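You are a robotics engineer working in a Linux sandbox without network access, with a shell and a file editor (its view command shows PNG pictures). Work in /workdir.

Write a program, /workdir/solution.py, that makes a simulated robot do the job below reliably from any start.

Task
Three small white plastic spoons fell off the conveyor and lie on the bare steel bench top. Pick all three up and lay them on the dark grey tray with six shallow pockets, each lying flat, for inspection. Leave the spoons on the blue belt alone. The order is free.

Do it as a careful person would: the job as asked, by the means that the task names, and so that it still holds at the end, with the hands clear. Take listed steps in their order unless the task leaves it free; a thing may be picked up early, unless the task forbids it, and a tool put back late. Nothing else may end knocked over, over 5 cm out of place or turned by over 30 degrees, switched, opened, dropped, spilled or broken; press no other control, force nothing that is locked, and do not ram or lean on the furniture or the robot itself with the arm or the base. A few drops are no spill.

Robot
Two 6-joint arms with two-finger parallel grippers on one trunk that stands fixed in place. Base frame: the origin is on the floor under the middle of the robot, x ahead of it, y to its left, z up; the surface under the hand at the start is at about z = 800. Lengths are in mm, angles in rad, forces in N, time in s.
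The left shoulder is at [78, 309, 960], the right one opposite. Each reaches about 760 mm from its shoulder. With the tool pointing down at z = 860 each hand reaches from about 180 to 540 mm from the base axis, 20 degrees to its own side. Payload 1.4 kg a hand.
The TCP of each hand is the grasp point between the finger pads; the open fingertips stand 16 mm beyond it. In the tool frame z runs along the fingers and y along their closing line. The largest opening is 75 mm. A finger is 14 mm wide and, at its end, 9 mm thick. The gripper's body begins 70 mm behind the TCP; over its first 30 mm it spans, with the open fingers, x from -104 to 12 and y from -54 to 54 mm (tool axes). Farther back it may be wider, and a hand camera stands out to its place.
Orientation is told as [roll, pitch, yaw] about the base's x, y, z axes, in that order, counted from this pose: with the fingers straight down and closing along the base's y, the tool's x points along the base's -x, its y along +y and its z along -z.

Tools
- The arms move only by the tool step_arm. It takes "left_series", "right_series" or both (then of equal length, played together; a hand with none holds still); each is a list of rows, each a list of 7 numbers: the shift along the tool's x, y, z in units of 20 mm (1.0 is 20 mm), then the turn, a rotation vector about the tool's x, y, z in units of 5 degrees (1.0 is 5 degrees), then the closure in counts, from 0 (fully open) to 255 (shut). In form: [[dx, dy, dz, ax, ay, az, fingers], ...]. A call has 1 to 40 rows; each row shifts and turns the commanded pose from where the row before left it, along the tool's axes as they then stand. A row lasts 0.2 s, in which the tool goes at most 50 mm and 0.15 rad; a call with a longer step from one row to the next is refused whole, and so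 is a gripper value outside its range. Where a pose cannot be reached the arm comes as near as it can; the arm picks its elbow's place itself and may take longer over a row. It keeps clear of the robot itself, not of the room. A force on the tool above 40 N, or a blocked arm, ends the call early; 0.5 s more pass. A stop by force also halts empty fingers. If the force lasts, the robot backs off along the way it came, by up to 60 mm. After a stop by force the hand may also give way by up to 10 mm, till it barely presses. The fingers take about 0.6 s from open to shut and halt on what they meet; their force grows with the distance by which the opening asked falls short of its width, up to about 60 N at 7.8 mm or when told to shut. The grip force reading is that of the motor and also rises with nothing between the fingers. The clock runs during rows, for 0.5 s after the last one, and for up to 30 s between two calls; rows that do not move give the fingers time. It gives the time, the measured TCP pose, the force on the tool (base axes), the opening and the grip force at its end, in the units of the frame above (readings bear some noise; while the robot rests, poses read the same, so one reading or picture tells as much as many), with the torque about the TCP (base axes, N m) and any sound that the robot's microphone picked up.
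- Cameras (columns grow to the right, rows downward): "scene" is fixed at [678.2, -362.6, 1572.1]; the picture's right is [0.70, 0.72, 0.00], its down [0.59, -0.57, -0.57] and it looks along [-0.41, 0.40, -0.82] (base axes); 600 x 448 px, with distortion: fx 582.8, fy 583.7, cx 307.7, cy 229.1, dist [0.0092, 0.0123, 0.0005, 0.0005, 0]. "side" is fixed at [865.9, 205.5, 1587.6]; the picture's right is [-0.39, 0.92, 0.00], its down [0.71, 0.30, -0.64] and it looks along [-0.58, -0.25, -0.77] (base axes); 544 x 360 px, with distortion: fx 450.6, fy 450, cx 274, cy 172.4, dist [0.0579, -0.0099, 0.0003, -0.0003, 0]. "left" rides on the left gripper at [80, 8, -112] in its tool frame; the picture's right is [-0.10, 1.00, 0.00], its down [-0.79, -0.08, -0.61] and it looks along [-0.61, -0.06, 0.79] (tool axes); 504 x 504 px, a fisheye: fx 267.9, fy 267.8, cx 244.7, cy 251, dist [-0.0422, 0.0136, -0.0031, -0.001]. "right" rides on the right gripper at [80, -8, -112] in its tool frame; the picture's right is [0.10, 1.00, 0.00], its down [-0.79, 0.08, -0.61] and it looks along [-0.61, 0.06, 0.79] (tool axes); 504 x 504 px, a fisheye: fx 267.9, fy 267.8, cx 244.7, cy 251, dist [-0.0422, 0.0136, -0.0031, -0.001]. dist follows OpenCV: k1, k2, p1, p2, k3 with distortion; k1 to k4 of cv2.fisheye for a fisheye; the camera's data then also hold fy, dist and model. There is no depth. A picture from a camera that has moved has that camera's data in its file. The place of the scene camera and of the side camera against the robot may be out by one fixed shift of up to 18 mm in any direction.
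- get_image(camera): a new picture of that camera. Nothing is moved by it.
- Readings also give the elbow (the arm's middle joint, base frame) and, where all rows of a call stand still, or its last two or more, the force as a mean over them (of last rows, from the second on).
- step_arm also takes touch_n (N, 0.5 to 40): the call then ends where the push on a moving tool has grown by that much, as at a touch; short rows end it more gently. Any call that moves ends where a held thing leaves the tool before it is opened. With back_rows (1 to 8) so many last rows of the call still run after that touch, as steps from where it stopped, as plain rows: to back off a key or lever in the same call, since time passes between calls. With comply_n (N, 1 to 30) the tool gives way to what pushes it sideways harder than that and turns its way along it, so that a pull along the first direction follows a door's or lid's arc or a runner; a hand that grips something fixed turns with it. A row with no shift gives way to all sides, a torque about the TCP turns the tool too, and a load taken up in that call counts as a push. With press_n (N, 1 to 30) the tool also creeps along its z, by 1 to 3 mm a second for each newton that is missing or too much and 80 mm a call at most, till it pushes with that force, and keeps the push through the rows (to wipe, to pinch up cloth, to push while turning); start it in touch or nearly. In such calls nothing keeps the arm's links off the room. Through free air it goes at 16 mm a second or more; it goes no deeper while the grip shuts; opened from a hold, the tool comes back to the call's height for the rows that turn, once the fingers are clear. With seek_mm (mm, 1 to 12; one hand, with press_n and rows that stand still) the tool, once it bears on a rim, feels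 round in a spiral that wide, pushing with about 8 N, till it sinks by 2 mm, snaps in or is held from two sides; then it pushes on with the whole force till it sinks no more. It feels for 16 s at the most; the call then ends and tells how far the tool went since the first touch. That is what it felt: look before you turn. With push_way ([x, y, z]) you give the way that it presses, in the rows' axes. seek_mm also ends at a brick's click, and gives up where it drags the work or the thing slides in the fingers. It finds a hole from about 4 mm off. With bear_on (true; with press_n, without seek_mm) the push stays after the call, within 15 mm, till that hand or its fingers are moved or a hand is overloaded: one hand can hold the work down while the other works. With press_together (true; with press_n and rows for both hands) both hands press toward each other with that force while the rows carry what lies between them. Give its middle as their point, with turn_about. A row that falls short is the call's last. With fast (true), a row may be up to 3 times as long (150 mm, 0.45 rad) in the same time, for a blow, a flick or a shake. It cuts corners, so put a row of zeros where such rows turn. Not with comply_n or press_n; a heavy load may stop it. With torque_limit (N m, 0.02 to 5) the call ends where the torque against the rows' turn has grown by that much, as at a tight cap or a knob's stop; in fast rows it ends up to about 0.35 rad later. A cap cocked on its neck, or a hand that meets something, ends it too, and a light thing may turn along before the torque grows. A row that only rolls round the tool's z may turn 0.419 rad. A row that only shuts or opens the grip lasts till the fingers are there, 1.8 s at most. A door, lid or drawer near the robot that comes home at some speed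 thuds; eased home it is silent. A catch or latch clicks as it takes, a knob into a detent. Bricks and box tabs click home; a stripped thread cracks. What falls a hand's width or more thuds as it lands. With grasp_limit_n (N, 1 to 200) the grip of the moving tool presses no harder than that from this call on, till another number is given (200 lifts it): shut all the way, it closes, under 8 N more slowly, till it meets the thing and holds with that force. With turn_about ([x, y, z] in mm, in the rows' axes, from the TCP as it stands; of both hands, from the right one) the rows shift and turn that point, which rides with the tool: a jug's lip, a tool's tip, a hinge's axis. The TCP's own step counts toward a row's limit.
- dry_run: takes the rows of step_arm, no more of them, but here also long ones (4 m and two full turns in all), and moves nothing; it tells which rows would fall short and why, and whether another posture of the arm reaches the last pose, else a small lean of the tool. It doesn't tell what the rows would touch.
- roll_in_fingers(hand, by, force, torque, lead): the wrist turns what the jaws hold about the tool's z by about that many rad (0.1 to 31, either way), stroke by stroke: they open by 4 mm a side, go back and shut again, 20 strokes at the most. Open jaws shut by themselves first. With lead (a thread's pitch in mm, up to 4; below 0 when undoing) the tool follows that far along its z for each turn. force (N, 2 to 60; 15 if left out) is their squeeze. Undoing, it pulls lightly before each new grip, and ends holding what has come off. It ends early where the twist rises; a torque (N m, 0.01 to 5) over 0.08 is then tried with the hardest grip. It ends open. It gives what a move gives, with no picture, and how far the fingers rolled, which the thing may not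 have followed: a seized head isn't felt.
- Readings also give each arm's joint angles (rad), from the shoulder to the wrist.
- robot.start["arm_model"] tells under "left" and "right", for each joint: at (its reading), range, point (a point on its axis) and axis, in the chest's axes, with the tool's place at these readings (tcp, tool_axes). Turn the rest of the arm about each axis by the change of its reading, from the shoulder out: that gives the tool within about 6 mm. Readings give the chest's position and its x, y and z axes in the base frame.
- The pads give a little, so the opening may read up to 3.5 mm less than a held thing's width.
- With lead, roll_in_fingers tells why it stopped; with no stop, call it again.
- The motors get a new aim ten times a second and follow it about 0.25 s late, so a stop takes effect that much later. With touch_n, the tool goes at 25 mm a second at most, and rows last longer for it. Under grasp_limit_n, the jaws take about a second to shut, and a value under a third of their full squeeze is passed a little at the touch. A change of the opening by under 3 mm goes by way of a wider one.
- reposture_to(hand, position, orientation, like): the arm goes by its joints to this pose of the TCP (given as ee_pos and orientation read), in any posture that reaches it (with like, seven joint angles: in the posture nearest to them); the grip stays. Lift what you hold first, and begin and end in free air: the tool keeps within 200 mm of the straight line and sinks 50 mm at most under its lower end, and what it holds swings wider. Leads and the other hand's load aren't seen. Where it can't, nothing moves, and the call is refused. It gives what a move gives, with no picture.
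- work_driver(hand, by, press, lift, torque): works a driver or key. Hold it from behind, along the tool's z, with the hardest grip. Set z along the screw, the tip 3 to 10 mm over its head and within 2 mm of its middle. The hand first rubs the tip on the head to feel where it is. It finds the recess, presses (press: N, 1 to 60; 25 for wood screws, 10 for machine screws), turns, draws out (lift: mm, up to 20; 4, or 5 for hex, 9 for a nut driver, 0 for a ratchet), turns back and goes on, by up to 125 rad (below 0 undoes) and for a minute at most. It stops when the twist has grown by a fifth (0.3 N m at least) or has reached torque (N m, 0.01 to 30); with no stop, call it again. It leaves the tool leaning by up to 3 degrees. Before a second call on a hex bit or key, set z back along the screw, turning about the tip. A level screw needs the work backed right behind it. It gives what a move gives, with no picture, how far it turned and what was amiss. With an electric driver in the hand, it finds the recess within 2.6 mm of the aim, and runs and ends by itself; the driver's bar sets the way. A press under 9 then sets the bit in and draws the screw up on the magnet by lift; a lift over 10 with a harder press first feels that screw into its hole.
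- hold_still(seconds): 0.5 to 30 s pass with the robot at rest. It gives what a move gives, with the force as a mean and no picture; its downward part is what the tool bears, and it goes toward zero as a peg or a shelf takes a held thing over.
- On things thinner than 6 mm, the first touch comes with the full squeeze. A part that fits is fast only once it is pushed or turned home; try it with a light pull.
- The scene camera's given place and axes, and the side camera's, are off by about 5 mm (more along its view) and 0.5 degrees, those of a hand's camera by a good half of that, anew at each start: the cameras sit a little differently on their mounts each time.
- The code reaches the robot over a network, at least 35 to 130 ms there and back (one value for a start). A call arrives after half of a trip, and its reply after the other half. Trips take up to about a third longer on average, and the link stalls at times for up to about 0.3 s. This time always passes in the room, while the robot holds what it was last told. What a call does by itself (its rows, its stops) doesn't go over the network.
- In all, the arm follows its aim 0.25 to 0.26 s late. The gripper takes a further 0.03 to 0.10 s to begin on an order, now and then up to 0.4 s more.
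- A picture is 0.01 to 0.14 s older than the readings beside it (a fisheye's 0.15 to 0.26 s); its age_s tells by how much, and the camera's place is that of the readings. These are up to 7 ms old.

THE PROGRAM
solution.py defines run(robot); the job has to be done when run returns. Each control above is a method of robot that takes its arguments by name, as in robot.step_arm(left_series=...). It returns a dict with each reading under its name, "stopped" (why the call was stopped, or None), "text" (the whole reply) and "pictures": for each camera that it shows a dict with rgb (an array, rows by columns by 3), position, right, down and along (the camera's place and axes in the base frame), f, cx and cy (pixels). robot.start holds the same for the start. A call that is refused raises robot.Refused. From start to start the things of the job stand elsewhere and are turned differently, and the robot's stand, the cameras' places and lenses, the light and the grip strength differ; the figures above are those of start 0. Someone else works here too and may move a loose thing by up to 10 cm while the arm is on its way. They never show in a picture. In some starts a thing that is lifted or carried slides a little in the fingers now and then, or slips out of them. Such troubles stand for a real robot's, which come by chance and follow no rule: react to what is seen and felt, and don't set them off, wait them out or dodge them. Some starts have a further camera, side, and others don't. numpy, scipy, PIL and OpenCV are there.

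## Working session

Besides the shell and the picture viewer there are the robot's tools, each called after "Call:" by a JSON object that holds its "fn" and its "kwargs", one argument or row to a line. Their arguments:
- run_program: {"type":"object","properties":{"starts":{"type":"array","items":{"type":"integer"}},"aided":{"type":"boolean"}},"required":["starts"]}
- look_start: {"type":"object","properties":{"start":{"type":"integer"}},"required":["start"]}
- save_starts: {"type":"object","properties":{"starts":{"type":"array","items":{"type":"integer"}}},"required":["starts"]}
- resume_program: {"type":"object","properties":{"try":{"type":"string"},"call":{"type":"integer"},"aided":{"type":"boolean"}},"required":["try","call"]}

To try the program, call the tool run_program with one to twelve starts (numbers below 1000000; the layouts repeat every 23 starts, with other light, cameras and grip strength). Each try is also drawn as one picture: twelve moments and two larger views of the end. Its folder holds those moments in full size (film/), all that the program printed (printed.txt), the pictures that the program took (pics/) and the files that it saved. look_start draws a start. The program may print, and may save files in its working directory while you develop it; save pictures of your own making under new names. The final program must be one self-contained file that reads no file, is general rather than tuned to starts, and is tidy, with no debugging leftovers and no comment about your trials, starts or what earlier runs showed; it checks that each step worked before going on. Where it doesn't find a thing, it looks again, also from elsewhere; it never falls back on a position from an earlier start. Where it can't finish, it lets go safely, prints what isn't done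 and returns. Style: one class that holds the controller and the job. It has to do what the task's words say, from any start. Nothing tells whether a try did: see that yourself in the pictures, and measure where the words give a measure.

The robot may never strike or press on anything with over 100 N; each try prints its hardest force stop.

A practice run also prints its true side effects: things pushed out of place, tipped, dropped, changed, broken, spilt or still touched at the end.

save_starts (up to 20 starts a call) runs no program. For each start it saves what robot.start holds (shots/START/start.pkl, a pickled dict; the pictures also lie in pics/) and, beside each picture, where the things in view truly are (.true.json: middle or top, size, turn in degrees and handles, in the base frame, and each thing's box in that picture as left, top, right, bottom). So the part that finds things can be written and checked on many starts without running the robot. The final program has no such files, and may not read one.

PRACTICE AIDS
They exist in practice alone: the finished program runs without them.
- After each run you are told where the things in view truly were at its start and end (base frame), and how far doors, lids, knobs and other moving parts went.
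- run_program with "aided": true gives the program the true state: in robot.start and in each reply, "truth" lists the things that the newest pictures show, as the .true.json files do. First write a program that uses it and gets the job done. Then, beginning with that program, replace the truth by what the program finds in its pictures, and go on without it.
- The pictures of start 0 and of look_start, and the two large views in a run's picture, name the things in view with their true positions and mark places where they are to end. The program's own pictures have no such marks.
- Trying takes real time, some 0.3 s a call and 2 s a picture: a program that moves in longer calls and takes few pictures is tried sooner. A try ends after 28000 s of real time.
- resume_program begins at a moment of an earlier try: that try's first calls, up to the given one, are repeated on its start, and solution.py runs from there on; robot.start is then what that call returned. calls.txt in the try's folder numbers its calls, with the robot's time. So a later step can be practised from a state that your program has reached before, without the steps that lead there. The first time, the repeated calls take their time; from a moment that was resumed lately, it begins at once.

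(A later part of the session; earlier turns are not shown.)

```bash
cd /workdir && cat src/a_head.py
```

```text
"""Pick the three fallen spoons off the bench and lay each in a pocket of the sample tray.

Lengths are in mm and angles in rad.  A pose is a 4 x 4 matrix.
"""
import itertools
import math
from types import SimpleNamespace

import cv2
import numpy as np
from scipy.ndimage import map_coordinates, maximum_filter, uniform_filter1d
from scipy.spatial.transform import Rotation

HANDS = ("left", "right")
SIDE = {"left": 1.0, "right": -1.0}
OTHER = {"left": "right", "right": "left"}
SPOONS = 3

BENCH_Z = 800.0
SEARCH_AREA = ((150.0, 690.0), (-460.0, 460.0))   # x and y range of the bench within reach
MIDDLE = (370.0, 415.0)    # x range that is well clear of both the bench's edge and the conveyor

PLATE_EDGES = (860.0, 927.0)     # heights of the plate across the conveyor's end
PLATE_SLOT = 370.0               # width of the dark slot under it
# Blocks that go back from a front: its x, the y of its middle, half its width and its top.
CONVEYOR_BLOCKS = np.array([(0, 0, 200, 927), (-42, 0, 68, 841)], float)     # the plate, and the handle before it
UNSEEN_CONVEYOR = np.array([(550, 0, 1000, 930)], float)                     # all the room that it could take up
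EDGE_TO_PLATE = 339.0      # the bench's near edge lies this far before the plate
CUP_RADIUS, CUP_TOP = 42.0, 856.0
CLEARANCE = 25.0           # kept from the conveyor and the cups wherever there is a choice
LEAST_CLEARANCE = 1.0

TRAY_SIZE = (152.2, 124.3)
TRAY_HEIGHT = 11.0
TRAY_Z = BENCH_Z + TRAY_HEIGHT
POCKET_SIZE = (64.5, 31.6)
POCKETS = np.array([(36.2 * i, 38.85 * j) for i in (-1, 1) for j in (-1, 0, 1)])
TRAY_OUTLINE = np.array([(i * TRAY_SIZE[0] / 2, j * TRAY_SIZE[1] / 2, 0) for i in (-1, 1) for j in (-1, 0, 1)])
TRAY_SPREAD = np.array([30, 30, 15, 0.08, 0.08, 0.2])     # how far the tray may lie from a guess

BOWL = (21.0, 13.0)        # half length and half width of a spoon's bowl
STUB = 10.0                # how far the handle's stub stands out from the bowl
SPOON_OUTLINE = np.array([(21, 0, 0)] + [(x, side * y, 0) for x, y in ((0, 13), (15, 9), (-15, 9), (-31, 4))
                                         for side in (-1, 1)], float)
SPOON_PARTS = np.array([(0, 0, 0), (-26, 0, 0)], float)     # the middle of the bowl and of the stub
RIM_HEIGHT = 5.5           # height of the bowl's rim over what the spoon lies on

TIP = 16.0                 # the fingertips stand this far beyond the TCP
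# A finger as the hand camera sees it, y counted from its pad: straight edges (from, to, outward) and hulls.
FINGER_EDGES = (
    ((-9.2, 0, 10), (-33, 1, -16), (0, -1, 0)), ((6.2, 3.4, 11), (6.2, 6.6, -7), (0, 1, 0)),
    ((6.4, 8.2, -14), (6.5, 18.1, -38), (0, 1, 0)), ((5.9, 1.7, 15.5), (5.9, 2.7, 15.5), (1, 0, 0)),
)
FINGER_HULLS = (
    ((8, -1, 17), (8, 4, 17), (-5, -1, 15), (10, 10, -17), (-22, -1, -20), (10, -1, -17)),
    ((10, 10, -17), (0, 32, -45), (10, 27, -68), (10, -1, -68), (-60, -1, -55), (-22, -1, -20)),
)
# The outermost points of a finger, and of the gripper's body with its camera.
FINGER_POINTS = np.array([(-9, 4, 16), (-33, 4, -16), (-48, 4, -38), (-60, 4, -55),
                          (8, 4, 16), (6, 9, -16), (6, 19, -38)], float)
BODY_POINTS = np.array([(x, 54, z) for x in (-104, -75, -46, -17, 12) for z in (-70, -100)] + [(100, 25, -112)], float)
TOOL_DOWN = np.diag([-1.0, 1.0, -1.0])
STILL = [0.0] * 6          # a row that does not move
FINGER_HALF_WIDTH = 7.0
FULL_OPENING = 75.0
OPENING = 40.0             # leaves room round a spoon, and keeps the fingers off its neighbours
STEER_OPENING = 18.0       # sets one fingertip on each half of a spoon
SLIDE_OPENING = 8.0        # sets both on its bowl
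GRIP_FORCE = 12.0
GUARD_FORCE = 24.0         # ends a descent; the joints' friction alone can read nearly as much
SLIDE_FORCE = 2.0
PINCH_FORCE = 10.0         # keeps the fingertips down on the bench while they shut
BUMP_TORQUE = 0.8          # N m; more than the fingertips can cause, so the gripper's body has met something

# How far each joint's aim must lead it before it moves; the shoulder (second) sticks the most.
FRICTION = np.array([0.003, 0.011, 0.006, 0.003, 0.004, 0.004])
SWING, SHOULDER, ELBOW, WRIST_ROLL = 0, 1, 2, 5
EASY_ELBOW = (1.0, 2.5)    # outside these angles an arm moves less well,
STRAIGHT_ELBOW = 0.65      # and under this it is about a centimetre from full stretch
POSE_WEIGHTS = np.array([1, 1, 1, 25, 25, 40])     # what a mm and a rad of pose error count
# How far the joints' true angles and the arm's true place may lie from the readings.
ARM_ERRORS = np.array([0.015, 0.02, 0.02, 0.05, 0.04, 0.05, 5, 5, 5])

# Heights of the fingertips over the surface that they work on.
TRAVEL_HEIGHT = 80.0
LOOK_HEIGHT = 55.0
CARRY_HEIGHT = 35.0
AIM_HEIGHT = 15.0
RELEASE_HEIGHT = 6.0
RELEASE_TOLERANCE = np.array([2.5, 1.3, 1.6, 0.07])     # along the pocket, across it, in height and in yaw
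SEATED_TURN = 0.33         # turned by more against its pocket, a spoon rides on the ribs
TRAY_MARGIN = 5.0          # a bowl whose middle is nearer than this to the tray's edge lies on the tray,
BY_TRAY = 26.0             # and nearer than this it may touch it

PARK = (250.0, 330.0, 990.0)
SURVEY_POINTS = ((320, 260), (480, 220), (480, 50), (320, 60))    # y counts toward the hand's own side
SURVEY_TURNS = (0.0, 0.7, -0.7, 1.3)
LEANS = np.radians([-7, 0, 7, 14, 20, 25, 30])
# Ways to grip: where along the spoon, the fingers' turn against it, the width that they then hold, and what that
# way costs in a plan.
BOWL_GRIPS = ((0, 0, 26, 0), (0, 0.35, 26, 2), (0, -0.35, 26, 2))
STUB_GRIPS = ((-23, 0, 12.5, 0),)
# Ways to stand on a spoon and slide it: the hand's lean, its turn against the spoon, and where along the spoon.
SLIDE_STANCES = list(itertools.product(np.radians((0, 14, 25, 31, 36)), np.radians(range(0, 360, 15)), (0, -12)))
STEER_STANCES = list(itertools.product(np.radians((0, 7, 14)), np.radians((90, -90)), (-STUB / 2,)))
LEAN_COST = 3.0            # for each rad
STUB_LEAN_COST = 16.0      # fingers that lean far hardly hold a stub
RELAY_COST = 3.5
TRACK_SCORE = 0.25         # bare steel scores less than this; a known spoon, seen aslant in glare, scores more
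SPOON_SCORE = 0.30         # the least score at which a new find may be a spoon
CLOSE_SCORE = 0.35         # the least that a spoon scores from straight above
SURE_SCORE = 0.42          # clutter stays under this
ROUNDS = 30
NUDGES = 6
NUDGE_LENGTH = 22.0        # a spoon that is slid on or beside the tray can drag it along,
MOST_DRAG = 44.0           # which may add up to this at the most


# ---------------------------------------------------------------- geometry

def pose(rotation=np.eye(3), position=(0, 0, 0)):
    matrix = np.eye(4)
    matrix[:3, :3], matrix[:3, 3] = rotation, position
    return matrix


def turn(vector):
    return cv2.Rodrigues(np.asarray(vector, float))[0]


def turn_vector(rotation):
    return Rotation.from_matrix(rotation).as_rotvec()


def nudge(x):
    """The pose of a small motion: three shifts, then a rotation vector."""
    return pose(turn(x[3:6]), x[:3])


def flat_pose(x, y, z, yaw):
    return pose(turn((0, 0, yaw)), (x, y, z))


def apply(matrix, points):
    return np.asarray(points, float) @ matrix[:3, :3].T + matrix[:3, 3]


def inverse(matrix):
    return pose(matrix[:3, :3].T, -matrix[:3, :3].T @ matrix[:3, 3])


def heading(matrix):
    """Yaw of a pose, taken from its y axis, which stays level when a tool leans."""
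    return math.atan2(-matrix[0, 1], matrix[1, 1])


def wrap(angle, period=2 * math.pi):
    return (angle + period / 2) % period - period / 2


def difference(a, b):
    """The shift and the rotation vector, in base axes, that take pose b to pose a."""
    return np.r_[a[:3, 3] - b[:3, 3], turn_vector(a[:3, :3] @ b[:3, :3].T)]


def raised(matrix, height):
    return pose(position=(0, 0, height)) @ matrix


def gap(a, b):
    """Level distance between two poses."""
    return float(np.linalg.norm(a[:2, 3] - b[:2, 3]))


def within(area, place):
    return all(low < at < high for (low, high), at in zip(area, place[:2, 3]))


def off_middle(place):
    return max(MIDDLE[0] - place[0, 3], place[0, 3] - MIDDLE[1], 0)


def nearer_hand(place):
    return "left" if place[1, 3] > 0 else "right"


def arm_chain(start, hand):
    """The moving joints of an arm, in the base frame."""
    model = start["arm_model"][hand]
    chest = pose(np.array(start["chest axes"]).T, start["chest position"])
    axes = np.array(model["axis"], float) @ chest[:3, :3].T
    used = np.linalg.norm(axes, axis=1) > 0.5
    return SimpleNamespace(
        used=used, at=np.array(model["at"])[used], limits=np.array(model["range"])[used],
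        points=apply(chest, model["point"])[used],
        axes=axes[used] / np.linalg.norm(axes[used], axis=1, keepdims=True),
        tool=chest @ pose(np.array(model["tool_axes"]).T, model["tcp"]))


def forward(chain, joints):
    """Tool pose and Jacobian at these joint angles."""
    link, points, axes = np.eye(4), [], []
    for point, axis, angle in zip(chain.points, chain.axes, joints - chain.at):
        points.append(apply(link, point))
        axes.append(link[:3, :3] @ axis)
        rotation = turn(axis * angle)
        link = link @ pose(rotation, point - rotation @ point)
    tool = link @ chain.tool
    return tool, np.hstack([np.cross(axes, tool[:3, 3] - np.array(points)), axes]).T


def solve_arm(chain, tool):
    """Joint angles, elbow up, that bring the tool as near to a pose as they can, and the miss that is left."""
    def bearing(point):
        return math.atan2(point[1] - chain.points[0, 1], point[0] - chain.points[0, 0])

    swing = (bearing(tool[:3, 3]) - bearing(chain.points[3])) * chain.axes[0, 2]
    roll = wrap(heading(tool) - bearing(tool[:3, 3])) * chain.axes[WRIST_ROLL, 2]
    joints = np.array([chain.at[0] + swing, 0.7, 2.0, 0.7, math.pi / 2, np.clip(roll, -2, 2)])
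    weights = np.array([1, 1, 1, 200, 200, 200])
    for _ in range(25):
        reached, slope = forward(chain, joints)
        miss, slope = difference(tool, reached) * weights, slope * weights[:, None]
        if np.linalg.norm(miss) < 0.1:
            break
        change = np.linalg.solve(slope.T @ slope + 30 * np.eye(6), slope.T @ miss)
        joints = np.clip(joints + change * min(1, 0.4 / abs(change).max()), *chain.limits.T)
    return joints, float(np.linalg.norm(miss))


def path_between(first, last, pace):
    """Tool poses, at most pace mm apart, on the straight way from one to another."""
    yaws = heading(first), heading(last)
    start, end = (turn((0, 0, -yaw)) @ matrix[:3, :3] for yaw, matrix in zip(yaws, (first, last)))
    tilt, shift = turn_vector(start.T @ end), last[:3, 3] - first[:3, 3]
    count = math.ceil(max(np.linalg.norm(shift) / pace, (abs(yaws[1] - yaws[0]) + np.linalg.norm(tilt)) / 0.13, 1))
    return [pose(turn((0, 0, np.interp(s, (0, 1), yaws))) @ start @ turn(s * tilt), first[:3, 3] + s * shift)
            for s in np.linspace(0, 1, count + 1)]


def rows_along(path):
    """The rows, without the closure, that follow a path."""
    steps = [inverse(before) @ after for before, after in zip(path, path[1:])]
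    return [np.r_[step[:3, 3] / 20, np.degrees(turn_vector(step[:3, :3])) / 5].tolist() for step in steps]


def tool_over(place, lean, height=0.0):
    """The tool whose pads straddle a bowl at this place, leaning along it, its tips height over the support."""
    lowest = TIP * math.cos(lean) + FINGER_HALF_WIDTH * abs(math.sin(lean))
    back = (lowest - RIM_HEIGHT) * math.tan(lean) - 4 * math.sin(lean)
    return place @ pose(turn((0, -lean, 0)) @ TOOL_DOWN, (-back, 0, lowest - RIM_HEIGHT + height))


def tool_for(grip, height):
    return tool_over(grip.spoon.pose @ grip.offset, grip.lean, height)


def footprint(place, opening):
    """The corners of the fingertips of a hand that stands at a place."""
    return [place @ pose(position=(x, side * (opening / 2 + y), 0))
            for x, y, side in itertools.product((-8, 8), (0, 9), (-1, 1))]


def clearance(blocks, points):
    """How far the nearest of some points lies outside the blocks; below zero if inside."""
    x, y, z = np.reshape(points, (-1, 3, 1)).transpose(1, 0, 2)
    front, middle, half_width, top = blocks.T
    return np.max([front - x, abs(y - middle) - half_width, z - top], axis=0).min(initial=math.inf)


def hand_clearance(blocks, tool):
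    half = np.vstack([FINGER_POINTS + (0, OPENING / 2, 0), BODY_POINTS])
    return clearance(blocks, apply(tool, [half * (1, share, 1) for share in (-1, -0.5, 0, 0.5, 1)]))


# ---------------------------------------------------------------- cameras

def make_view(picture):
    axes = np.array([picture["right"], picture["down"], picture["along"]], float).T
    grey = cv2.cvtColor(np.ascontiguousarray(picture["rgb"]), cv2.COLOR_RGB2GRAY).astype(np.float32)
    view = SimpleNamespace(
        rgb=picture["rgb"], grey=grey, pose=pose(Rotation.from_matrix(axes).as_matrix(), picture["position"]),
        focal=np.array([picture["f"], picture.get("fy", picture["f"])], float),
        centre=np.array([picture["cx"], picture["cy"]], float),
        dist=np.array(picture.get("dist", np.zeros(5)), float),
        fisheye=picture.get("model") == "fisheye",
        clear=np.zeros(grey.shape, np.uint8))
    view.clear[3:-3, 3:-3] = 1
    if view.fisheye:
        rows, columns = np.indices(grey.shape)
        view.clear[np.hypot(columns - view.centre[0], rows - view.centre[1]) > view.focal[0]] = 0
    return view


def pixels(view, points, frame=None):
    """Where points appear; frame takes them to the camera's axes (default: base points)."""
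    x, y, z = np.moveaxis(apply(inverse(view.pose) if frame is None else frame, points), -1, 0)
    k = view.dist
    if view.fisheye:
        radius = np.hypot(x, y) + 1e-9
        angle = np.arctan2(radius, z)
        a2 = np.minimum(angle, 1.3) ** 2
        scale = angle * (1 + a2 * (k[0] + a2 * (k[1] + a2 * (k[2] + a2 * k[3])))) / radius
        u, v = x * scale, y * scale
    else:
        x, y = x / np.maximum(z, 1.0), y / np.maximum(z, 1.0)
        r2 = np.minimum(x * x + y * y, 1.0)
        scale = 1 + r2 * (k[0] + r2 * (k[1] + r2 * k[4]))
        u = x * scale + 2 * k[2] * x * y + k[3] * (r2 + 2 * x * x)
        v = y * scale + 2 * k[3] * x * y + k[2] * (r2 + 2 * y * y)
    return np.stack([u, v], -1) * view.focal + view.centre


def sample(image, uv, order=1):
    return map_coordinates(image, [uv[..., 1], uv[..., 0]], order=order)


def in_sight(view, points):
    return bool(sample(view.clear, pixels(view, points), 0).all())


def hide_gripper(view, tool_in_camera, opening):
    """Mark the part of a hand camera's picture that its own gripper covers."""
    hidden = np.zeros_like(view.clear)
    for side in (-1, 1):
        for hull in FINGER_HULLS:
            corners = (np.array(hull, float) + (0, opening / 2, 0)) * (1, side, 1)
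            outline = cv2.convexHull(np.round(pixels(view, corners, tool_in_camera)).astype(np.int32))
            cv2.fillConvexPoly(hidden, outline, 1)
    hidden[int(pixels(view, (10, 0, -58), tool_in_camera)[1]):] = 1
    view.clear[cv2.dilate(hidden, np.ones((9, 9), np.uint8)) > 0] = 0


def top_view(view, area, plane, step):
    """The picture laid flat on a plane: brightness, validity, and the x and y of its cells."""
    xs, ys = (np.arange(low, high, step) for low, high in area)
    x, y = np.meshgrid(xs, ys)
    uv = pixels(view, apply(plane, np.stack([x, y, np.zeros_like(x)], -1))).astype(np.float32)
    grey = cv2.remap(view.grey, uv, None, cv2.INTER_CUBIC, borderMode=cv2.BORDER_REPLICATE)
    clear = cv2.remap(view.clear, uv, None, cv2.INTER_NEAREST)
    return np.maximum(grey, 0), clear.astype(np.float32), xs, ys


def stencil_grid(radius, step, yaw):
    """Coordinates along and across yaw for the cells of a square stencil."""
    ticks = np.arange(-round(radius / step), round(radius / step) + 1) * step
    x, y = np.meshgrid(ticks, ticks)
    return x * math.cos(yaw) + y * math.sin(yaw), y * math.cos(yaw) - x * math.sin(yaw)


def correlate(image, stencil):
    return cv2.filter2D(image, -1, stencil.astype(np.float32), borderType=cv2.BORDER_CONSTANT)


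def peaks(scores, yaws, xs, ys, z, spacing, least, most):
    """The poses at the best local maxima of a stack of score maps, one for each yaw."""
    best = scores.max(0)
    cells = np.argwhere((best == maximum_filter(best, int(spacing / (xs[1] - xs[0])))) & (best > least))
    cells = sorted(map(tuple, cells), key=lambda cell: -best[cell])[:most]
    return [flat_pose(xs[j], ys[i], z, yaws[scores[:, i, j].argmax()]) for i, j in cells]


def edge_marks(start, end, outward, spacing):
    """Marks along a straight edge of a model; each is a point, the edge's direction and its outward normal."""
    length = math.dist(start, end)
    points = np.linspace(start, end, int(length / spacing) + 1)
    return np.array([(point, np.subtract(end, start) / length, outward) for point in points])


def find_edges(view, image, frame, marks, signs, reach):
    """Search across edge marks for the steepest rise (sign 1) or fall (-1) along their normals."""
    points, tangents, normals = marks.transpose(1, 0, 2)
    uv = pixels(view, points, frame)
    along = pixels(view, points + tangents, frame) - uv
    along /= np.linalg.norm(along, axis=1, keepdims=True) + 1e-9
    across = along[:, ::-1] * (1, -1)
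    across *= np.sign(np.sum((pixels(view, points + normals, frame) - uv) * across, 1, keepdims=True))
    offsets = np.arange(-reach - 1, reach + 1.01, 0.5)
    line = uv[:, None] + offsets[:, None] * across[:, None]
    profile = np.mean([sample(image, line + shift * along[:, None]) for shift in (-1, 0, 1)], 0)
    slope = (profile[:, 4:] - profile[:, :-4]) * np.reshape(signs, (-1, 1))
    index = np.clip(slope.argmax(1), 1, slope.shape[1] - 2)
    before, peak, after = (slope[np.arange(len(index)), index + i] for i in (-1, 0, 1))
    fine = 0.25 * (before - after) / np.minimum(before - 2 * peak + after, -1e-6)
    offset = offsets[2:-2][index] + np.clip(fine, -0.5, 0.5)
    return SimpleNamespace(
        points=points, uv=uv + offset[:, None] * across, across=across, profile=profile,
        strength=np.where((peak >= before) & (peak >= after), peak, 0.0),
        seen=sample(view.clear, line, 0).all(1))


def fit_edges(view, frame, edges, use, prior_frame, spread, tolerance):
    """Move a model, tied to prior_frame by spread, onto found edges; gives its frame and the misses."""
    def misses(x):
        uv = pixels(view, edges.points[use], prior_frame @ nudge(x * spread))
        return np.sum((uv - edges.uv[use]) * edges.across[use], 1)

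    moved = inverse(prior_frame) @ frame
    x = np.r_[moved[:3, 3], turn_vector(moved[:3, :3])] / spread
    for _ in range(5):
        miss = misses(x)
        slope = np.stack([(misses(x + 1e-3 * e) - miss) / 1e-3 for e in np.eye(6)], 1)
        weighted = slope.T / (1 + (miss / tolerance) ** 2) / tolerance ** 2 / 4
        x = x - np.linalg.solve(weighted @ slope + np.eye(6), weighted @ miss + x)
    return prior_frame @ nudge(x * spread), misses(x)


def fit_fingers(view, tool_in_camera, opening):
    """The tool's pose in the camera's axes, fitted to the fingers' outline; None if that is unclear."""
    marks = np.vstack([edge_marks(*edge, 3) for edge in FINGER_EDGES])
    marks[:, 0, 1] += opening / 2
    marks, frame = np.vstack([marks, marks * (1, -1, 1)]), tool_in_camera
    spread = np.array([4, 4, 4, 0.004, 0.004, 0.004])
    for reach in (12, 6, 3, 2):
        edges = find_edges(view, view.grey / view.grey.mean(), frame, marks, 1, reach)
        frame, misses = fit_edges(view, frame, edges, edges.strength > 0.12, tool_in_camera, spread, reach / 5)
    return frame if np.sum(abs(misses) < 0.6) > 0.7 * len(marks) else None
```

Call:
{"fn": "run_program", "kwargs": {
  "starts": [348,349,350,351,352,353,354,355,356,357,358,359]
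}}

```text
start 348: the program ran to its end; ended at 298 s after 191 calls; force stops 0; side effects: none; picture: runs/053_start348/film.png
truly, at the start (base frame, mm): plastic spoon middle [272.0, 61.0, 803.0], turned -67.0 degrees; sample tray middle [331.0, -84.0, 805.0], turned -173.0 degrees; plastic spoon middle [333.0, -265.0, 803.0], turned -106.0 degrees; plastic spoon middle [262.0, -317.0, 803.0], turned 1.0 degrees; scrap cup middle [525.0, -485.0, 828.0], turned -90.0 degrees; sample cup middle [440.0, 300.0, 828.0], turned -90.0 degrees; catch tray middle [604.0, -171.0, 825.0], turned -90.0 degrees; measuring wheel middle [665.0, -6.0, 932.0], turned to -0.0 degrees (shut 0.0, open 360.0); encoder arm middle [681.0, 31.0, 929.0], turned to -0.0 degrees (shut 0.0, open 100.0); start button middle [522.0, -605.0, 874.0], slid to -0.0 (shut 0.0, open 4.0); tub lid middle [565.0, 305.0, 856.0], turned -90.0 degrees; scorched spoon middle [614.0, -506.0, 807.0], turned 86.0 degrees; inspection dish middle [645.0, -475.0, 808.0], turned -90.0 degrees; batch tub middle [565.0, 305.0, 829.0], turned -90.0 degrees; plastic spoon middle [717.0, -159.0, 903.0], turned -125.0 degrees; tare key middle [427.0, 407.0, 836.0], slid to -0.0 (shut 0.0, open 2.0)
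truly, at the end (base frame, mm): plastic spoon middle [367.0, -79.0, 808.0], turned -169.0 degrees; sample tray middle [331.0, -84.0, 805.0], turned -173.0 degrees; plastic spoon middle [371.0, -119.0, 808.0], turned -174.0 degrees; plastic spoon middle [363.0, -40.0, 808.0], turned 9.0 degrees; tare key middle [427.0, 407.0, 836.0], slid to -0.0 (shut 0.0, open 2.0); sample cup middle [440.0, 300.0, 828.0], turned -90.0 degrees; bench scale middle [495.0, 450.0, 821.0], turned -90.0 degrees; scrap cup middle [525.0, -485.0, 828.0], turned -90.0 degrees; tub lid middle [565.0, 305.0, 856.0], turned -90.0 degrees; batch tub middle [565.0, 305.0, 829.0], turned -90.0 degrees; start button middle [522.0, -605.0, 874.0], slid to -0.0 (shut 0.0, open 4.0); batch card middle [445.0, 625.0, 801.0], turned -86.0 degrees; catch tray middle [604.0, -171.0, 825.0], turned -90.0 degrees; scorched spoon middle [614.0, -506.0, 807.0], turned 86.0 degrees; speed dial middle [595.0, -605.0, 883.0], turned to 0.0 degrees (shut 0.0, open 120.0); stop button middle [522.0, -675.0, 874.0], slid to -0.0 (shut 0.0, open 4.0)
truly, parts that move: measuring wheel turns from 0 (shut) to 360 (open) degrees: -0 at the start, -0 to -0 on the way, -0 at the end; encoder arm turns from 0 (shut) to 100 (open) degrees: -0 at the start, -0 to -0 on the way, -0 at the end; start button slides from 0 (shut) to 4 (open) mm: -0 at the start, -0 to -0 on the way, -0 at the end; tare key slides from 0 (shut) to 2 (open) mm: -0 at the start, -0 to -0 on the way, -0 at the end; speed dial turns from 0 (shut) to 120 (open) degrees: 0 at the start, 0 to 0 on the way, 0 at the end; stop button slides from 0 (shut) to 4 (open) mm: -0 at the start, -0 to -0 on the way, -0 at the end
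A spoon slipped out of the fingers; looking for it.
Done: all three spoons lie flat in pockets of the tray.

start 349: the program ran to its end; ended at 283 s after 162 calls; force stops 0; side effects: none; picture: runs/053_start349/film.png
truly, at the start (base frame, mm): plastic spoon middle [244.0, 74.0, 803.0], turned 175.0 degrees; sample tray middle [275.0, -75.0, 805.0], turned 179.0 degrees; plastic spoon middle [392.0, -174.0, 803.0], turned 179.0 degrees; plastic spoon middle [353.0, -318.0, 803.0], turned 174.0 degrees; scrap cup middle [525.0, -485.0, 828.0], turned -90.0 degrees; sample cup middle [496.0, 300.0, 828.0], turned -90.0 degrees; measuring wheel middle [665.0, -6.0, 932.0], turned to -0.0 degrees (shut 0.0, open 360.0); catch tray middle [604.0, -171.0, 825.0], turned -90.0 degrees; encoder arm middle [681.0, 32.0, 929.0], turned to -0.0 degrees (shut 0.0, open 100.0); start button middle [522.0, -605.0, 874.0], slid to -0.0 (shut 0.0, open 4.0); scorched spoon middle [614.0, -506.0, 807.0], turned 86.0 degrees; tare key middle [483.0, 407.0, 836.0], slid to -0.0 (shut 0.0, open 2.0); tub lid middle [621.0, 305.0, 856.0], turned -90.0 degrees
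truly, at the end (base frame, mm): plastic spoon middle [312.0, -39.0, 808.0], turned 180.0 degrees; sample tray middle [275.0, -75.0, 805.0], turned 179.0 degrees; plastic spoon middle [309.0, -115.0, 808.0], turned -179.0 degrees; plastic spoon middle [310.0, -75.0, 808.0], turned 179.0 degrees; tare key middle [483.0, 407.0, 836.0], slid to -0.0 (shut 0.0, open 2.0); sample cup middle [496.0, 300.0, 828.0], turned -90.0 degrees; scrap cup middle [525.0, -485.0, 828.0], turned -90.0 degrees; bench scale middle [551.0, 450.0, 821.0], turned -90.0 degrees; tub lid middle [621.0, 305.0, 856.0], turned -90.0 degrees; batch tub middle [621.0, 305.0, 829.0], turned -90.0 degrees; start button middle [522.0, -605.0, 874.0], slid to -0.0 (shut 0.0, open 4.0); batch card middle [501.0, 625.0, 801.0], turned -86.0 degrees; catch tray middle [604.0, -171.0, 825.0], turned -90.0 degrees; scorched spoon middle [614.0, -506.0, 807.0], turned 86.0 degrees
truly, parts that move: measuring wheel turns from 0 (shut) to 360 (open) degrees: -0 at the start, -0 to -0 on the way, -0 at the end; encoder arm turns from 0 (shut) to 100 (open) degrees: -0 at the start, -0 to -0 on the way, -0 at the end; start button slides from 0 (shut) to 4 (open) mm: -0 at the start, -0 to -0 on the way, -0 at the end; tare key slides from 0 (shut) to 2 (open) mm: -0 at the start, -0 to -0 on the way, -0 at the end; pressure knob turns from 0 (shut) to 180 (open) degrees: 180 at the start, 180 to 180 on the way, 180 at the end; speed dial turns from 0 (shut) to 120 (open) degrees: 0 at the start, 0 to 0 on the way, 0 at the end; stop button slides from 0 (shut) to 4 (open) mm: -0 at the start, -0 to -0 on the way, -0 at the end
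A spoon could not be taken where it was seen; looking again.
A spoon could not be taken where it was seen; looking again.
Done: all three spoons lie flat in pockets of the tray.

start 350: the program ran to its end; ended at 243 s after 159 calls; force stops 0; side effects: none; picture: runs/053_start350/film.png
truly, at the start (base frame, mm): plastic spoon middle [470.0, 235.0, 803.0], turned 178.0 degrees; sample tray middle [431.0, 44.0, 805.0], turned 177.0 degrees; plastic spoon middle [301.0, 5.0, 803.0], turned 135.0 degrees; plastic spoon middle [428.0, -97.0, 803.0], turned 40.0 degrees; tare key middle [483.0, 507.0, 836.0], slid to -0.0 (shut 0.0, open 2.0); sample cup middle [496.0, 400.0, 828.0], turned -90.0 degrees; bench scale middle [551.0, 550.0, 821.0], turned -90.0 degrees; batch card middle [501.0, 725.0, 801.0], turned -86.0 degrees; tub lid middle [621.0, 405.0, 856.0], turned -90.0 degrees; batch tub middle [621.0, 405.0, 829.0], turned -90.0 degrees
truly, at the end (base frame, mm): plastic spoon middle [397.0, 84.0, 808.0], turned 176.0 degrees; sample tray middle [431.0, 44.0, 805.0], turned 177.0 degrees; plastic spoon middle [394.0, 47.0, 808.0], turned 178.0 degrees; plastic spoon middle [393.0, 8.0, 808.0], turned -4.0 degrees; sample cup middle [496.0, 400.0, 828.0], turned -90.0 degrees; tare key middle [483.0, 507.0, 836.0], slid to -0.0 (shut 0.0, open 2.0); scrap cup middle [575.0, -385.0, 828.0], turned -90.0 degrees; start button middle [572.0, -505.0, 874.0], slid to -0.0 (shut 0.0, open 4.0); tub lid middle [621.0, 405.0, 856.0], turned -90.0 degrees; bench scale middle [551.0, 550.0, 821.0], turned -90.0 degrees; batch tub middle [621.0, 405.0, 829.0], turned -90.0 degrees; stop button middle [572.0, -575.0, 874.0],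 slid to -0.0 (shut 0.0, open 4.0); speed dial middle [645.0, -505.0, 883.0], turned to 0.0 degrees (shut 0.0, open 120.0)
truly, parts that move: tare key slides from 0 (shut) to 2 (open) mm: -0 at the start, -0 to -0 on the way, -0 at the end; start button slides from 0 (shut) to 4 (open) mm: -0 at the start, -0 to -0 on the way, -0 at the end; stop button slides from 0 (shut) to 4 (open) mm: -0 at the start, -0 to -0 on the way, -0 at the end; speed dial turns from 0 (shut) to 120 (open) degrees: 0 at the start, 0 to 0 on the way, 0 at the end; measuring wheel turns from 0 (shut) to 360 (open) degrees: -0 at the start, -0 to -0 on the way, -0 at the end; encoder arm turns from 0 (shut) to 100 (open) degrees: -0 at the start, -0 to -0 on the way, -0 at the end; direction switch turns from 0 (shut) to 60 (open) degrees: 0 at the start, 0 to 0 on the way, 0 at the end
Done: all three spoons lie flat in pockets of the tray.

start 351: the program ran to its end; ended at 330 s after 189 calls; force stops 0; side effects: none; picture: runs/053_start351/film.png
truly, at the start (base frame, mm): plastic spoon middle [382.0, 164.0, 803.0], turned -175.0 degrees; sample tray middle [305.0, 14.0, 805.0], turned 89.0 degrees; plastic spoon middle [493.0, -77.0, 803.0], turned -93.0 degrees; plastic spoon middle [421.0, -160.0, 803.0], turned 141.0 degrees; tare key middle [536.0, 457.0, 836.0], slid to -0.0 (shut 0.0, open 2.0); sample cup middle [549.0, 350.0, 828.0], turned -90.0 degrees; bench scale middle [604.0, 500.0, 821.0], turned -90.0 degrees; catch tray middle [654.0, -121.0, 825.0], turned -90.0 degrees; batch card middle [554.0, 675.0, 801.0], turned -86.0 degrees; scrap cup middle [575.0, -435.0, 828.0], turned -90.0 degrees; tub lid middle [674.0, 355.0,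 856.0], turned -90.0 degrees
truly, at the end (base frame, mm): plastic spoon middle [266.0, -22.0, 808.0], turned 89.0 degrees; sample tray middle [305.0, 14.0, 805.0], turned 89.0 degrees; plastic spoon middle [306.0, 51.0, 808.0], turned -91.0 degrees; plastic spoon middle [266.0, 52.0, 808.0], turned -90.0 degrees; sample cup middle [549.0, 350.0, 828.0], turned -90.0 degrees; tare key middle [536.0, 457.0, 836.0], slid to -0.0 (shut 0.0, open 2.0); scrap cup middle [575.0, -435.0, 828.0], turned -90.0 degrees; start button middle [572.0, -555.0, 874.0], slid to -0.0 (shut 0.0, open 4.0); bench scale middle [604.0, 500.0, 821.0], turned -90.0 degrees
truly, parts that move: tare key slides from 0 (shut) to 2 (open) mm: -0 at the start, -0 to -0 on the way, -0 at the end; start button slides from 0 (shut) to 4 (open) mm: -0 at the start, -0 to -0 on the way, -0 at the end; encoder arm turns from 0 (shut) to 100 (open) degrees: -0 at the start, -0 to -0 on the way, -0 at the end; measuring wheel turns from 0 (shut) to 360 (open) degrees: -0 at the start, -0 to -0 on the way, -0 at the end; speed dial turns from 0 (shut) to 120 (open) degrees: 0 at the start, 0 to 0 on the way, 0 at the end; stop button slides from 0 (shut) to 4 (open) mm: -0 at the start, -0 to -0 on the way, -0 at the end
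A spoon could not be taken where it was seen; looking again.
A spoon could not be taken where it was seen; looking again.
Done: all three spoons lie flat in pockets of the tray.

start 352: the program ran to its end; ended at 242 s after 143 calls; force stops 0; side effects: none; picture: runs/053_start352/film.png
truly, at the start (base frame, mm): plastic spoon middle [383.0, 197.0, 803.0], turned -5.0 degrees; sample tray middle [416.0, -67.0, 805.0], turned -13.0 degrees; plastic spoon middle [481.0, -236.0, 803.0], turned -109.0 degrees; plastic spoon middle [279.0, -71.0, 803.0], turned -65.0 degrees; tare key middle [478.0, 407.0, 836.0], slid to -0.0 (shut 0.0, open 2.0); sample cup middle [491.0, 300.0, 828.0], turned -90.0 degrees; bench scale middle [546.0, 450.0, 821.0], turned -90.0 degrees; catch tray middle [654.0, -171.0, 825.0], turned -90.0 degrees; batch card middle [496.0, 625.0, 801.0], turned -86.0 degrees; scrap cup middle [575.0, -485.0, 828.0], turned -90.0 degrees; tub lid middle [616.0, 305.0, 856.0], turned -90.0 degrees; batch tub middle [616.0, 305.0, 829.0], turned -90.0 degrees; plastic spoon middle [767.0, -159.0, 903.0], turned -125.0 degrees; measuring wheel middle [715.0, -6.0, 932.0], turned to -0.0 degrees (shut 0.0, open 360.0); pre-inked stamp middle [606.0, 650.0, 838.0], turned -90.0 degrees; start button middle [572.0, -605.0, 874.0], slid to -0.0 (shut 0.0, open 4.0)
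truly, at the end (base frame, mm): plastic spoon middle [389.0, -22.0, 808.0], turned -13.0 degrees; sample tray middle [416.0, -67.0, 805.0], turned -13.0 degrees; plastic spoon middle [372.0, -96.0, 808.0], turned 167.0 degrees; plastic spoon middle [445.0, -114.0, 808.0], turned 167.0 degrees; tare key middle [478.0, 407.0, 836.0], slid to -0.0 (shut 0.0, open 2.0); sample cup middle [491.0, 300.0, 828.0], turned -90.0 degrees; bench scale middle [546.0, 450.0, 821.0], turned -90.0 degrees; tub lid middle [616.0, 305.0, 856.0], turned -90.0 degrees; scrap cup middle [575.0, -485.0, 828.0], turned -90.0 degrees; batch tub middle [616.0, 305.0, 829.0], turned -90.0 degrees; batch card middle [496.0, 625.0, 801.0], turned -86.0 degrees; start button middle [572.0, -605.0, 874.0], slid to -0.0 (shut 0.0, open 4.0)
truly, parts that move: tare key slides from 0 (shut) to 2 (open) mm: -0 at the start, -0 to -0 on the way, -0 at the end; measuring wheel turns from 0 (shut) to 360 (open) degrees: -0 at the start, -0 to -0 on the way, -0 at the end; start button slides from 0 (shut) to 4 (open) mm: -0 at the start, -0 to -0 on the way, -0 at the end; encoder arm turns from 0 (shut) to 100 (open) degrees: -0 at the start, -0 to -0 on the way, -0 at the end
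Done: all three spoons lie flat in pockets of the tray.

start 353: the program ran to its end; ended at 307 s after 170 calls; force stops 0; side effects: none; picture: runs/053_start353/film.png
truly, at the start (base frame, mm): plastic spoon middle [414.0, 90.0, 803.0], turned -123.0 degrees; sample tray middle [269.0, 64.0, 805.0], turned 77.0 degrees; plastic spoon middle [470.0, -67.0, 803.0], turned 92.0 degrees; plastic spoon middle [341.0, -268.0, 803.0], turned 109.0 degrees; tare key middle [484.0, 457.0, 836.0], slid to -0.0 (shut 0.0, open 2.0); sample cup middle [497.0, 350.0, 828.0], turned -90.0 degrees; bench scale middle [552.0, 500.0, 821.0], turned -90.0 degrees; batch card middle [502.0, 675.0, 801.0], turned -86.0 degrees; catch tray middle [604.0, -121.0, 825.0], turned -90.0 degrees; tub lid middle [622.0, 355.0, 856.0], turned -90.0 degrees; scrap cup middle [525.0, -435.0, 828.0], turned -90.0 degrees; batch tub middle [622.0, 355.0, 829.0], turned -90.0 degrees; measuring wheel middle [665.0, 44.0, 932.0], turned to -0.0 degrees (shut 0.0, open 360.0); plastic spoon middle [717.0, -109.0, 903.0], turned -125.0 degrees
truly, at the end (base frame, mm): plastic spoon middle [224.0, 37.0, 808.0], turned -102.0 degrees; sample tray middle [269.0, 64.0, 805.0], turned 77.0 degrees; plastic spoon middle [277.0, 98.0, 808.0], turned 78.0 degrees; plastic spoon middle [262.0, 30.0, 808.0], turned -99.0 degrees; sample cup middle [497.0, 350.0, 828.0], turned -90.0 degrees; tare key middle [484.0, 457.0, 836.0], slid to -0.0 (shut 0.0, open 2.0); scrap cup middle [525.0, -435.0, 828.0], turned -90.0 degrees; start button middle [522.0, -555.0, 874.0], slid to -0.0 (shut 0.0, open 4.0); bench scale middle [552.0, 500.0, 821.0], turned -90.0 degrees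; tub lid middle [622.0, 355.0, 856.0], turned -90.0 degrees; batch tub middle [622.0, 355.0, 829.0], turned -90.0 degrees; stop button middle [522.0, -625.0, 874.0], slid to -0.0 (shut 0.0, open 4.0); speed dial middle [595.0, -555.0, 883.0], turned to 0.0 degrees (shut 0.0, open 120.0); scorched spoon middle [614.0, -456.0, 807.0], turned 86.0 degrees; inspection dish middle [645.0, -425.0, 808.0], turned -90.0 degrees
truly, parts that move: tare key slides from 0 (shut) to 2 (open) mm: -0 at the start, -0 to -0 on the way, -0 at the end; measuring wheel turns from 0 (shut) to 360 (open) degrees: -0 at the start, -0 to -0 on the way, -0 at the end; start button slides from 0 (shut) to 4 (open) mm: -0 at the start, -0 to -0 on the way, -0 at the end; stop button slides from 0 (shut) to 4 (open) mm: -0 at the start, -0 to -0 on the way, -0 at the end; speed dial turns from 0 (shut) to 120 (open) degrees: 0 at the start, 0 to 0 on the way, 0 at the end; encoder arm turns from 0 (shut) to 100 (open) degrees: -0 at the start, -0 to -0 on the way, -0 at the end
A spoon could not be taken where it was seen; looking again.
A spoon could not be taken where it was seen; looking again.
Done: all three spoons lie flat in pockets of the tray.

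start 354: the program ran to its end; ended at 256 s after 162 calls; force stops 0; side effects: none; picture: runs/053_start354/film.png
truly, at the start (base frame, mm): plastic spoon middle [400.0, 232.0, 803.0], turned 168.0 degrees; sample tray middle [377.0, -71.0, 805.0], turned 88.0 degrees; plastic spoon middle [455.0, -257.0, 803.0], turned -62.0 degrees; plastic spoon middle [391.0, -315.0, 803.0], turned -61.0 degrees; scrap cup middle [625.0, -485.0, 828.0], turned -90.0 degrees; sample cup middle [591.0, 300.0, 828.0], turned -90.0 degrees
truly, at the end (base frame, mm): plastic spoon middle [377.0, -35.0, 808.0], turned 88.0 degrees; sample tray middle [377.0, -71.0, 805.0], turned 88.0 degrees; plastic spoon middle [340.0, -31.0, 808.0], turned 91.0 degrees; plastic spoon middle [417.0, -34.0, 808.0], turned 88.0 degrees; tare key middle [578.0, 407.0, 836.0], slid to -0.0 (shut 0.0, open 2.0); sample cup middle [591.0, 300.0, 828.0], turned -90.0 degrees; scrap cup middle [625.0, -485.0, 828.0], turned -90.0 degrees; bench scale middle [646.0, 450.0, 821.0], turned -90.0 degrees
truly, parts that move: tare key slides from 0 (shut) to 2 (open) mm: -0 at the start, -0 to -0 on the way, -0 at the end; encoder arm turns from 0 (shut) to 100 (open) degrees: -0 at the start, -0 to -0 on the way, -0 at the end; measuring wheel turns from 0 (shut) to 360 (open) degrees: -0 at the start, -0 to -0 on the way, -0 at the end; start button slides from 0 (shut) to 4 (open) mm: -0 at the start, -0 to -0 on the way, -0 at the end; speed dial turns from 0 (shut) to 120 (open) degrees: 0 at the start, 0 to 0 on the way, 0 at the end
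Done: all three spoons lie flat in pockets of the tray.

start 355: the program ran to its end; ended at 230 s after 144 calls; force stops 0; side effects: none; picture: runs/053_start355/film.png
truly, at the start (base frame, mm): plastic spoon middle [422.0, 236.0, 803.0], turned 69.0 degrees; sample tray middle [363.0, 57.0, 805.0], turned 172.0 degrees; plastic spoon middle [358.0, -78.0, 803.0], turned 90.0 degrees; plastic spoon middle [343.0, -238.0, 803.0], turned 87.0 degrees; tare key middle [499.0, 457.0, 836.0], slid to -0.0 (shut 0.0, open 2.0); sample cup middle [512.0, 350.0, 828.0], turned -90.0 degrees; bench scale middle [567.0, 500.0, 821.0], turned -90.0 degrees; batch card middle [517.0, 675.0, 801.0], turned -86.0 degrees; tub lid middle [637.0, 355.0, 856.0], turned -90.0 degrees; batch tub middle [637.0, 355.0, 829.0], turned -90.0 degrees
truly, at the end (base frame, mm): plastic spoon middle [404.0, 89.0, 808.0], turned 172.0 degrees; sample tray middle [363.0, 57.0, 805.0], turned 172.0 degrees; plastic spoon middle [327.0, 62.0, 808.0], turned -8.0 degrees; plastic spoon middle [322.0, 24.0, 808.0], turned -7.0 degrees; sample cup middle [512.0, 350.0, 828.0], turned -90.0 degrees; tare key middle [499.0, 457.0, 836.0], slid to -0.0 (shut 0.0, open 2.0); scrap cup middle [575.0, -435.0, 828.0], turned -90.0 degrees; bench scale middle [567.0, 500.0, 821.0], turned -90.0 degrees; start button middle [572.0, -555.0, 874.0], slid to -0.0 (shut 0.0, open 4.0); tub lid middle [637.0, 355.0, 856.0], turned -90.0 degrees; batch tub middle [637.0, 355.0, 829.0], turned -90.0 degrees
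truly, parts that move: tare key slides from 0 (shut) to 2 (open) mm: -0 at the start, -0 to -0 on the way, -0 at the end; start button slides from 0 (shut) to 4 (open) mm: -0 at the start, -0 to -0 on the way, -0 at the end; encoder arm turns from 0 (shut) to 100 (open) degrees: -0 at the start, -0 to -0 on the way, -0 at the end; measuring wheel turns from 0 (shut) to 360 (open) degrees: -0 at the start, -0 to -0 on the way, -0 at the end; speed dial turns from 0 (shut) to 120 (open) degrees: 0 at the start, 0 to 0 on the way, 0 at the end; stop button slides from 0 (shut) to 4 (open) mm: -0 at the start, -0 to -0 on the way, -0 at the end
Done: all three spoons lie flat in pockets of the tray.

start 356: the program ran to its end; ended at 333 s after 212 calls; force stops 0; side effects: none; picture: runs/053_start356/film.png
truly, at the start (base frame, mm): plastic spoon middle [410.0, 226.0, 803.0], turned -15.0 degrees; sample tray middle [398.0, 6.0, 805.0], turned 116.0 degrees; plastic spoon middle [321.0, -155.0, 803.0], turned 22.0 degrees; plastic spoon middle [322.0, -257.0, 803.0], turned -73.0 degrees; tare key middle [477.0, 457.0, 836.0], slid to -0.0 (shut 0.0, open 2.0); sample cup middle [490.0, 350.0, 828.0], turned -90.0 degrees; bench scale middle [545.0, 500.0, 821.0], turned -90.0 degrees; batch card middle [495.0, 675.0, 801.0], turned -86.0 degrees; tub lid middle [615.0, 355.0, 856.0], turned -90.0 degrees; batch tub middle [615.0, 355.0, 829.0], turned -90.0 degrees; catch tray middle [654.0, -121.0, 825.0], turned -90.0 degrees; scrap cup middle [575.0, -435.0, 828.0], turned -90.0 degrees; pre-inked stamp middle [605.0, 700.0, 838.0], turned -90.0 degrees; marker pen middle [655.0, 620.0, 809.0], turned -10.0 degrees
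truly, at the end (base frame, mm): plastic spoon middle [416.0, 55.0, 808.0], turned -62.0 degrees; sample tray middle [397.0, 6.0, 805.0], turned 116.0 degrees; plastic spoon middle [381.0, 38.0, 808.0], turned 116.0 degrees; plastic spoon middle [349.0, 21.0, 808.0], turned 118.0 degrees; sample cup middle [490.0, 350.0, 828.0], turned -90.0 degrees; tare key middle [477.0, 457.0, 836.0], slid to -0.0 (shut 0.0, open 2.0); scrap cup middle [575.0, -435.0, 828.0], turned -90.0 degrees; bench scale middle [545.0, 500.0, 821.0], turned -90.0 degrees; tub lid middle [615.0, 355.0, 856.0], turned -90.0 degrees; batch tub middle [615.0, 355.0, 829.0], turned -90.0 degrees; start button middle [572.0, -555.0, 874.0], slid to -0.0 (shut 0.0, open 4.0); stop button middle [572.0, -625.0, 874.0], slid to -0.0 (shut 0.0, open 4.0)
truly, parts that move: tare key slides from 0 (shut) to 2 (open) mm: -0 at the start, -0 to -0 on the way, -0 at the end; start button slides from 0 (shut) to 4 (open) mm: -0 at the start, -0 to -0 on the way, -0 at the end; encoder arm turns from 0 (shut) to 100 (open) degrees: -0 at the start, -0 to -0 on the way, -0 at the end; measuring wheel turns from 0 (shut) to 360 (open) degrees: -0 at the start, -0 to -0 on the way, -0 at the end; speed dial turns from 0 (shut) to 120 (open) degrees: 0 at the start, 0 to 0 on the way, 0 at the end; stop button slides from 0 (shut) to 4 (open) mm: -0 at the start, -0 to -0 on the way, -0 at the end
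A spoon could not be taken where it was seen; looking again.
A spoon slipped out of the fingers; looking for it.
Sliding a spoon that lies badly.
Sliding a spoon that lies badly.
Done: all three spoons lie flat in pockets of the tray.

start 357: the program ran to its end; ended at 287 s after 185 calls; force stops 0; side effects: none; picture: runs/053_start357/film.png
truly, at the start (base frame, mm): plastic spoon middle [502.0, 173.0, 803.0], turned 58.0 degrees; sample tray middle [373.0, 40.0, 805.0], turned -2.0 degrees; plastic spoon middle [321.0, -105.0, 803.0], turned 56.0 degrees; plastic spoon middle [378.0, -223.0, 803.0], turned -161.0 degrees; tare key middle [503.0, 507.0, 836.0], slid to -0.0 (shut 0.0, open 2.0); sample cup middle [516.0, 400.0, 828.0], turned -90.0 degrees; bench scale middle [571.0, 550.0, 821.0], turned -90.0 degrees; catch tray middle [654.0, -71.0, 825.0], turned -90.0 degrees; tub lid middle [641.0, 405.0, 856.0], turned -90.0 degrees; batch tub middle [641.0, 405.0, 829.0], turned -90.0 degrees; scrap cup middle [575.0, -385.0, 828.0], turned -90.0 degrees; batch card middle [521.0, 725.0, 801.0], turned -86.0 degrees
truly, at the end (base frame, mm): plastic spoon middle [412.0, 80.0, 808.0], turned -5.0 degrees; sample tray middle [373.0, 40.0, 805.0], turned -2.0 degrees; plastic spoon middle [336.0, 5.0, 808.0], turned -4.0 degrees; plastic spoon middle [335.0, 40.0, 808.0], turned 176.0 degrees; sample cup middle [516.0, 400.0, 828.0], turned -90.0 degrees; tare key middle [503.0, 507.0, 836.0], slid to -0.0 (shut 0.0, open 2.0); scrap cup middle [575.0, -385.0, 828.0], turned -90.0 degrees; start button middle [572.0, -505.0, 874.0], slid to -0.0 (shut 0.0, open 4.0); tub lid middle [641.0, 405.0, 856.0], turned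 -90.0 degrees; stop button middle [572.0, -575.0, 874.0], slid to -0.0 (shut 0.0, open 4.0); bench scale middle [571.0, 550.0, 821.0], turned -90.0 degrees; batch tub middle [641.0, 405.0, 829.0], turned -90.0 degrees; speed dial middle [645.0, -505.0, 883.0], turned to 0.0 degrees (shut 0.0, open 120.0)
truly, parts that move: tare key slides from 0 (shut) to 2 (open) mm: -0 at the start, -0 to -0 on the way, -0 at the end; start button slides from 0 (shut) to 4 (open) mm: -0 at the start, -0 to -0 on the way, -0 at the end; stop button slides from 0 (shut) to 4 (open) mm: -0 at the start, -0 to -0 on the way, -0 at the end; speed dial turns from 0 (shut) to 120 (open) degrees: 0 at the start, 0 to 0 on the way, 0 at the end; measuring wheel turns from 0 (shut) to 360 (open) degrees: -0 at the start, -0 to -0 on the way, -0 at the end; encoder arm turns from 0 (shut) to 100 (open) degrees: -0 at the start, -0 to -0 on the way, -0 at the end
Sliding a spoon that lies badly.
Done: all three spoons lie flat in pockets of the tray.

start 358: the program ran to its end; ended at 274 s after 173 calls; force stops 0; side effects: none; picture: runs/053_start358/film.png
truly, at the start (base frame, mm): plastic spoon middle [317.0, 291.0, 803.0], turned -99.0 degrees; sample tray middle [342.0, 67.0, 805.0], turned 157.0 degrees; plastic spoon middle [340.0, -209.0, 803.0], turned 59.0 degrees; plastic spoon middle [285.0, -120.0, 803.0], turned -132.0 degrees; sample cup middle [521.0, 400.0, 828.0], turned -90.0 degrees; catch tray middle [654.0, -71.0, 825.0], turned -90.0 degrees; scrap cup middle [575.0, -385.0, 828.0], turned -90.0 degrees; measuring wheel middle [715.0, 94.0, 932.0], turned to -0.0 degrees (shut 0.0, open 360.0); encoder arm middle [731.0, 131.0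, 929.0], turned to -0.0 degrees (shut 0.0, open 100.0); tare key middle [508.0, 507.0, 836.0], slid to -0.0 (shut 0.0, open 2.0); tub lid middle [646.0, 405.0, 856.0], turned -90.0 degrees
truly, at the end (base frame, mm): plastic spoon middle [391.0, 88.0, 808.0], turned 157.0 degrees; sample tray middle [342.0, 67.0, 805.0], turned 157.0 degrees; plastic spoon middle [360.0, 19.0, 808.0], turned -27.0 degrees; plastic spoon middle [293.0, 46.0, 808.0], turned 157.0 degrees; sample cup middle [521.0, 400.0, 828.0], turned -90.0 degrees; tare key middle [508.0, 507.0, 836.0], slid to -0.0 (shut 0.0, open 2.0); scrap cup middle [575.0, -385.0, 828.0], turned -90.0 degrees; start button middle [572.0, -505.0, 874.0], slid to -0.0 (shut 0.0, open 4.0); tub lid middle [646.0, 405.0, 856.0], turned -90.0 degrees; stop button middle [572.0, -575.0, 874.0], slid to -0.0 (shut 0.0, open 4.0); bench scale middle [576.0, 550.0, 821.0], turned -90.0 degrees; batch tub middle [646.0, 405.0, 829.0], turned -90.0 degrees; speed dial middle [645.0, -505.0, 883.0], turned to 0.0 degrees (shut 0.0, open 120.0)
truly, parts that move: measuring wheel turns from 0 (shut) to 360 (open) degrees: -0 at the start, -0 to -0 on the way, -0 at the end; encoder arm turns from 0 (shut) to 100 (open) degrees: -0 at the start, -0 to -0 on the way, -0 at the end; tare key slides from 0 (shut) to 2 (open) mm: -0 at the start, -0 to -0 on the way, -0 at the end; start button slides from 0 (shut) to 4 (open) mm: -0 at the start, -0 to -0 on the way, -0 at the end; stop button slides from 0 (shut) to 4 (open) mm: -0 at the start, -0 to -0 on the way, -0 at the end; speed dial turns from 0 (shut) to 120 (open) degrees: 0 at the start, 0 to 0 on the way, 0 at the end; direction switch turns from 0 (shut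) to 60 (open) degrees: 0 at the start, 0 to 0 on the way, 0 at the end; main switch turns from 0 (shut) to 90 (open) degrees: 90 at the start, 90 to 90 on the way, 90 at the end
Sliding a spoon that lies badly.
Done: all three spoons lie flat in pockets of the tray.

start 359: the program ran to its end; ended at 267 s after 172 calls; force stops 0; side effects: none; picture: runs/053_start359/film.png
truly, at the start (base frame, mm): plastic spoon middle [341.0, 210.0, 803.0], turned -131.0 degrees; sample tray middle [381.0, -8.0, 805.0], turned -33.0 degrees; plastic spoon middle [528.0, -102.0, 803.0], turned 105.0 degrees; plastic spoon middle [387.0, -236.0, 803.0], turned 12.0 degrees; sample cup middle [567.0, 350.0, 828.0], turned -90.0 degrees; catch tray middle [704.0, -121.0, 825.0], turned -90.0 degrees
truly, at the end (base frame, mm): plastic spoon middle [372.0, 44.0, 808.0], turned 147.0 degrees; sample tray middle [381.0, -8.0, 805.0], turned -33.0 degrees; plastic spoon middle [391.0, -60.0, 808.0], turned 147.0 degrees; plastic spoon middle [411.0, -28.0, 808.0], turned -34.0 degrees; sample cup middle [567.0, 350.0, 828.0], turned -90.0 degrees; tare key middle [554.0, 457.0, 836.0], slid to -0.0 (shut 0.0, open 2.0); scrap cup middle [625.0, -435.0, 828.0], turned -90.0 degrees; bench scale middle [622.0, 500.0, 821.0], turned -90.0 degrees; start button middle [622.0, -555.0, 874.0], slid to -0.0 (shut 0.0, open 4.0)
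truly, parts that move: tare key slides from 0 (shut) to 2 (open) mm: -0 at the start, -0 to -0 on the way, -0 at the end; encoder arm turns from 0 (shut) to 100 (open) degrees: -0 at the start, -0 to -0 on the way, -0 at the end; measuring wheel turns from 0 (shut) to 360 (open) degrees: -0 at the start, -0 to -0 on the way, -0 at the end; start button slides from 0 (shut) to 4 (open) mm: -0 at the start, -0 to -0 on the way, -0 at the end; speed dial turns from 0 (shut) to 120 (open) degrees: 0 at the start, 0 to 0 on the way, 0 at the end
Done: all three spoons lie flat in pockets of the tray.
```

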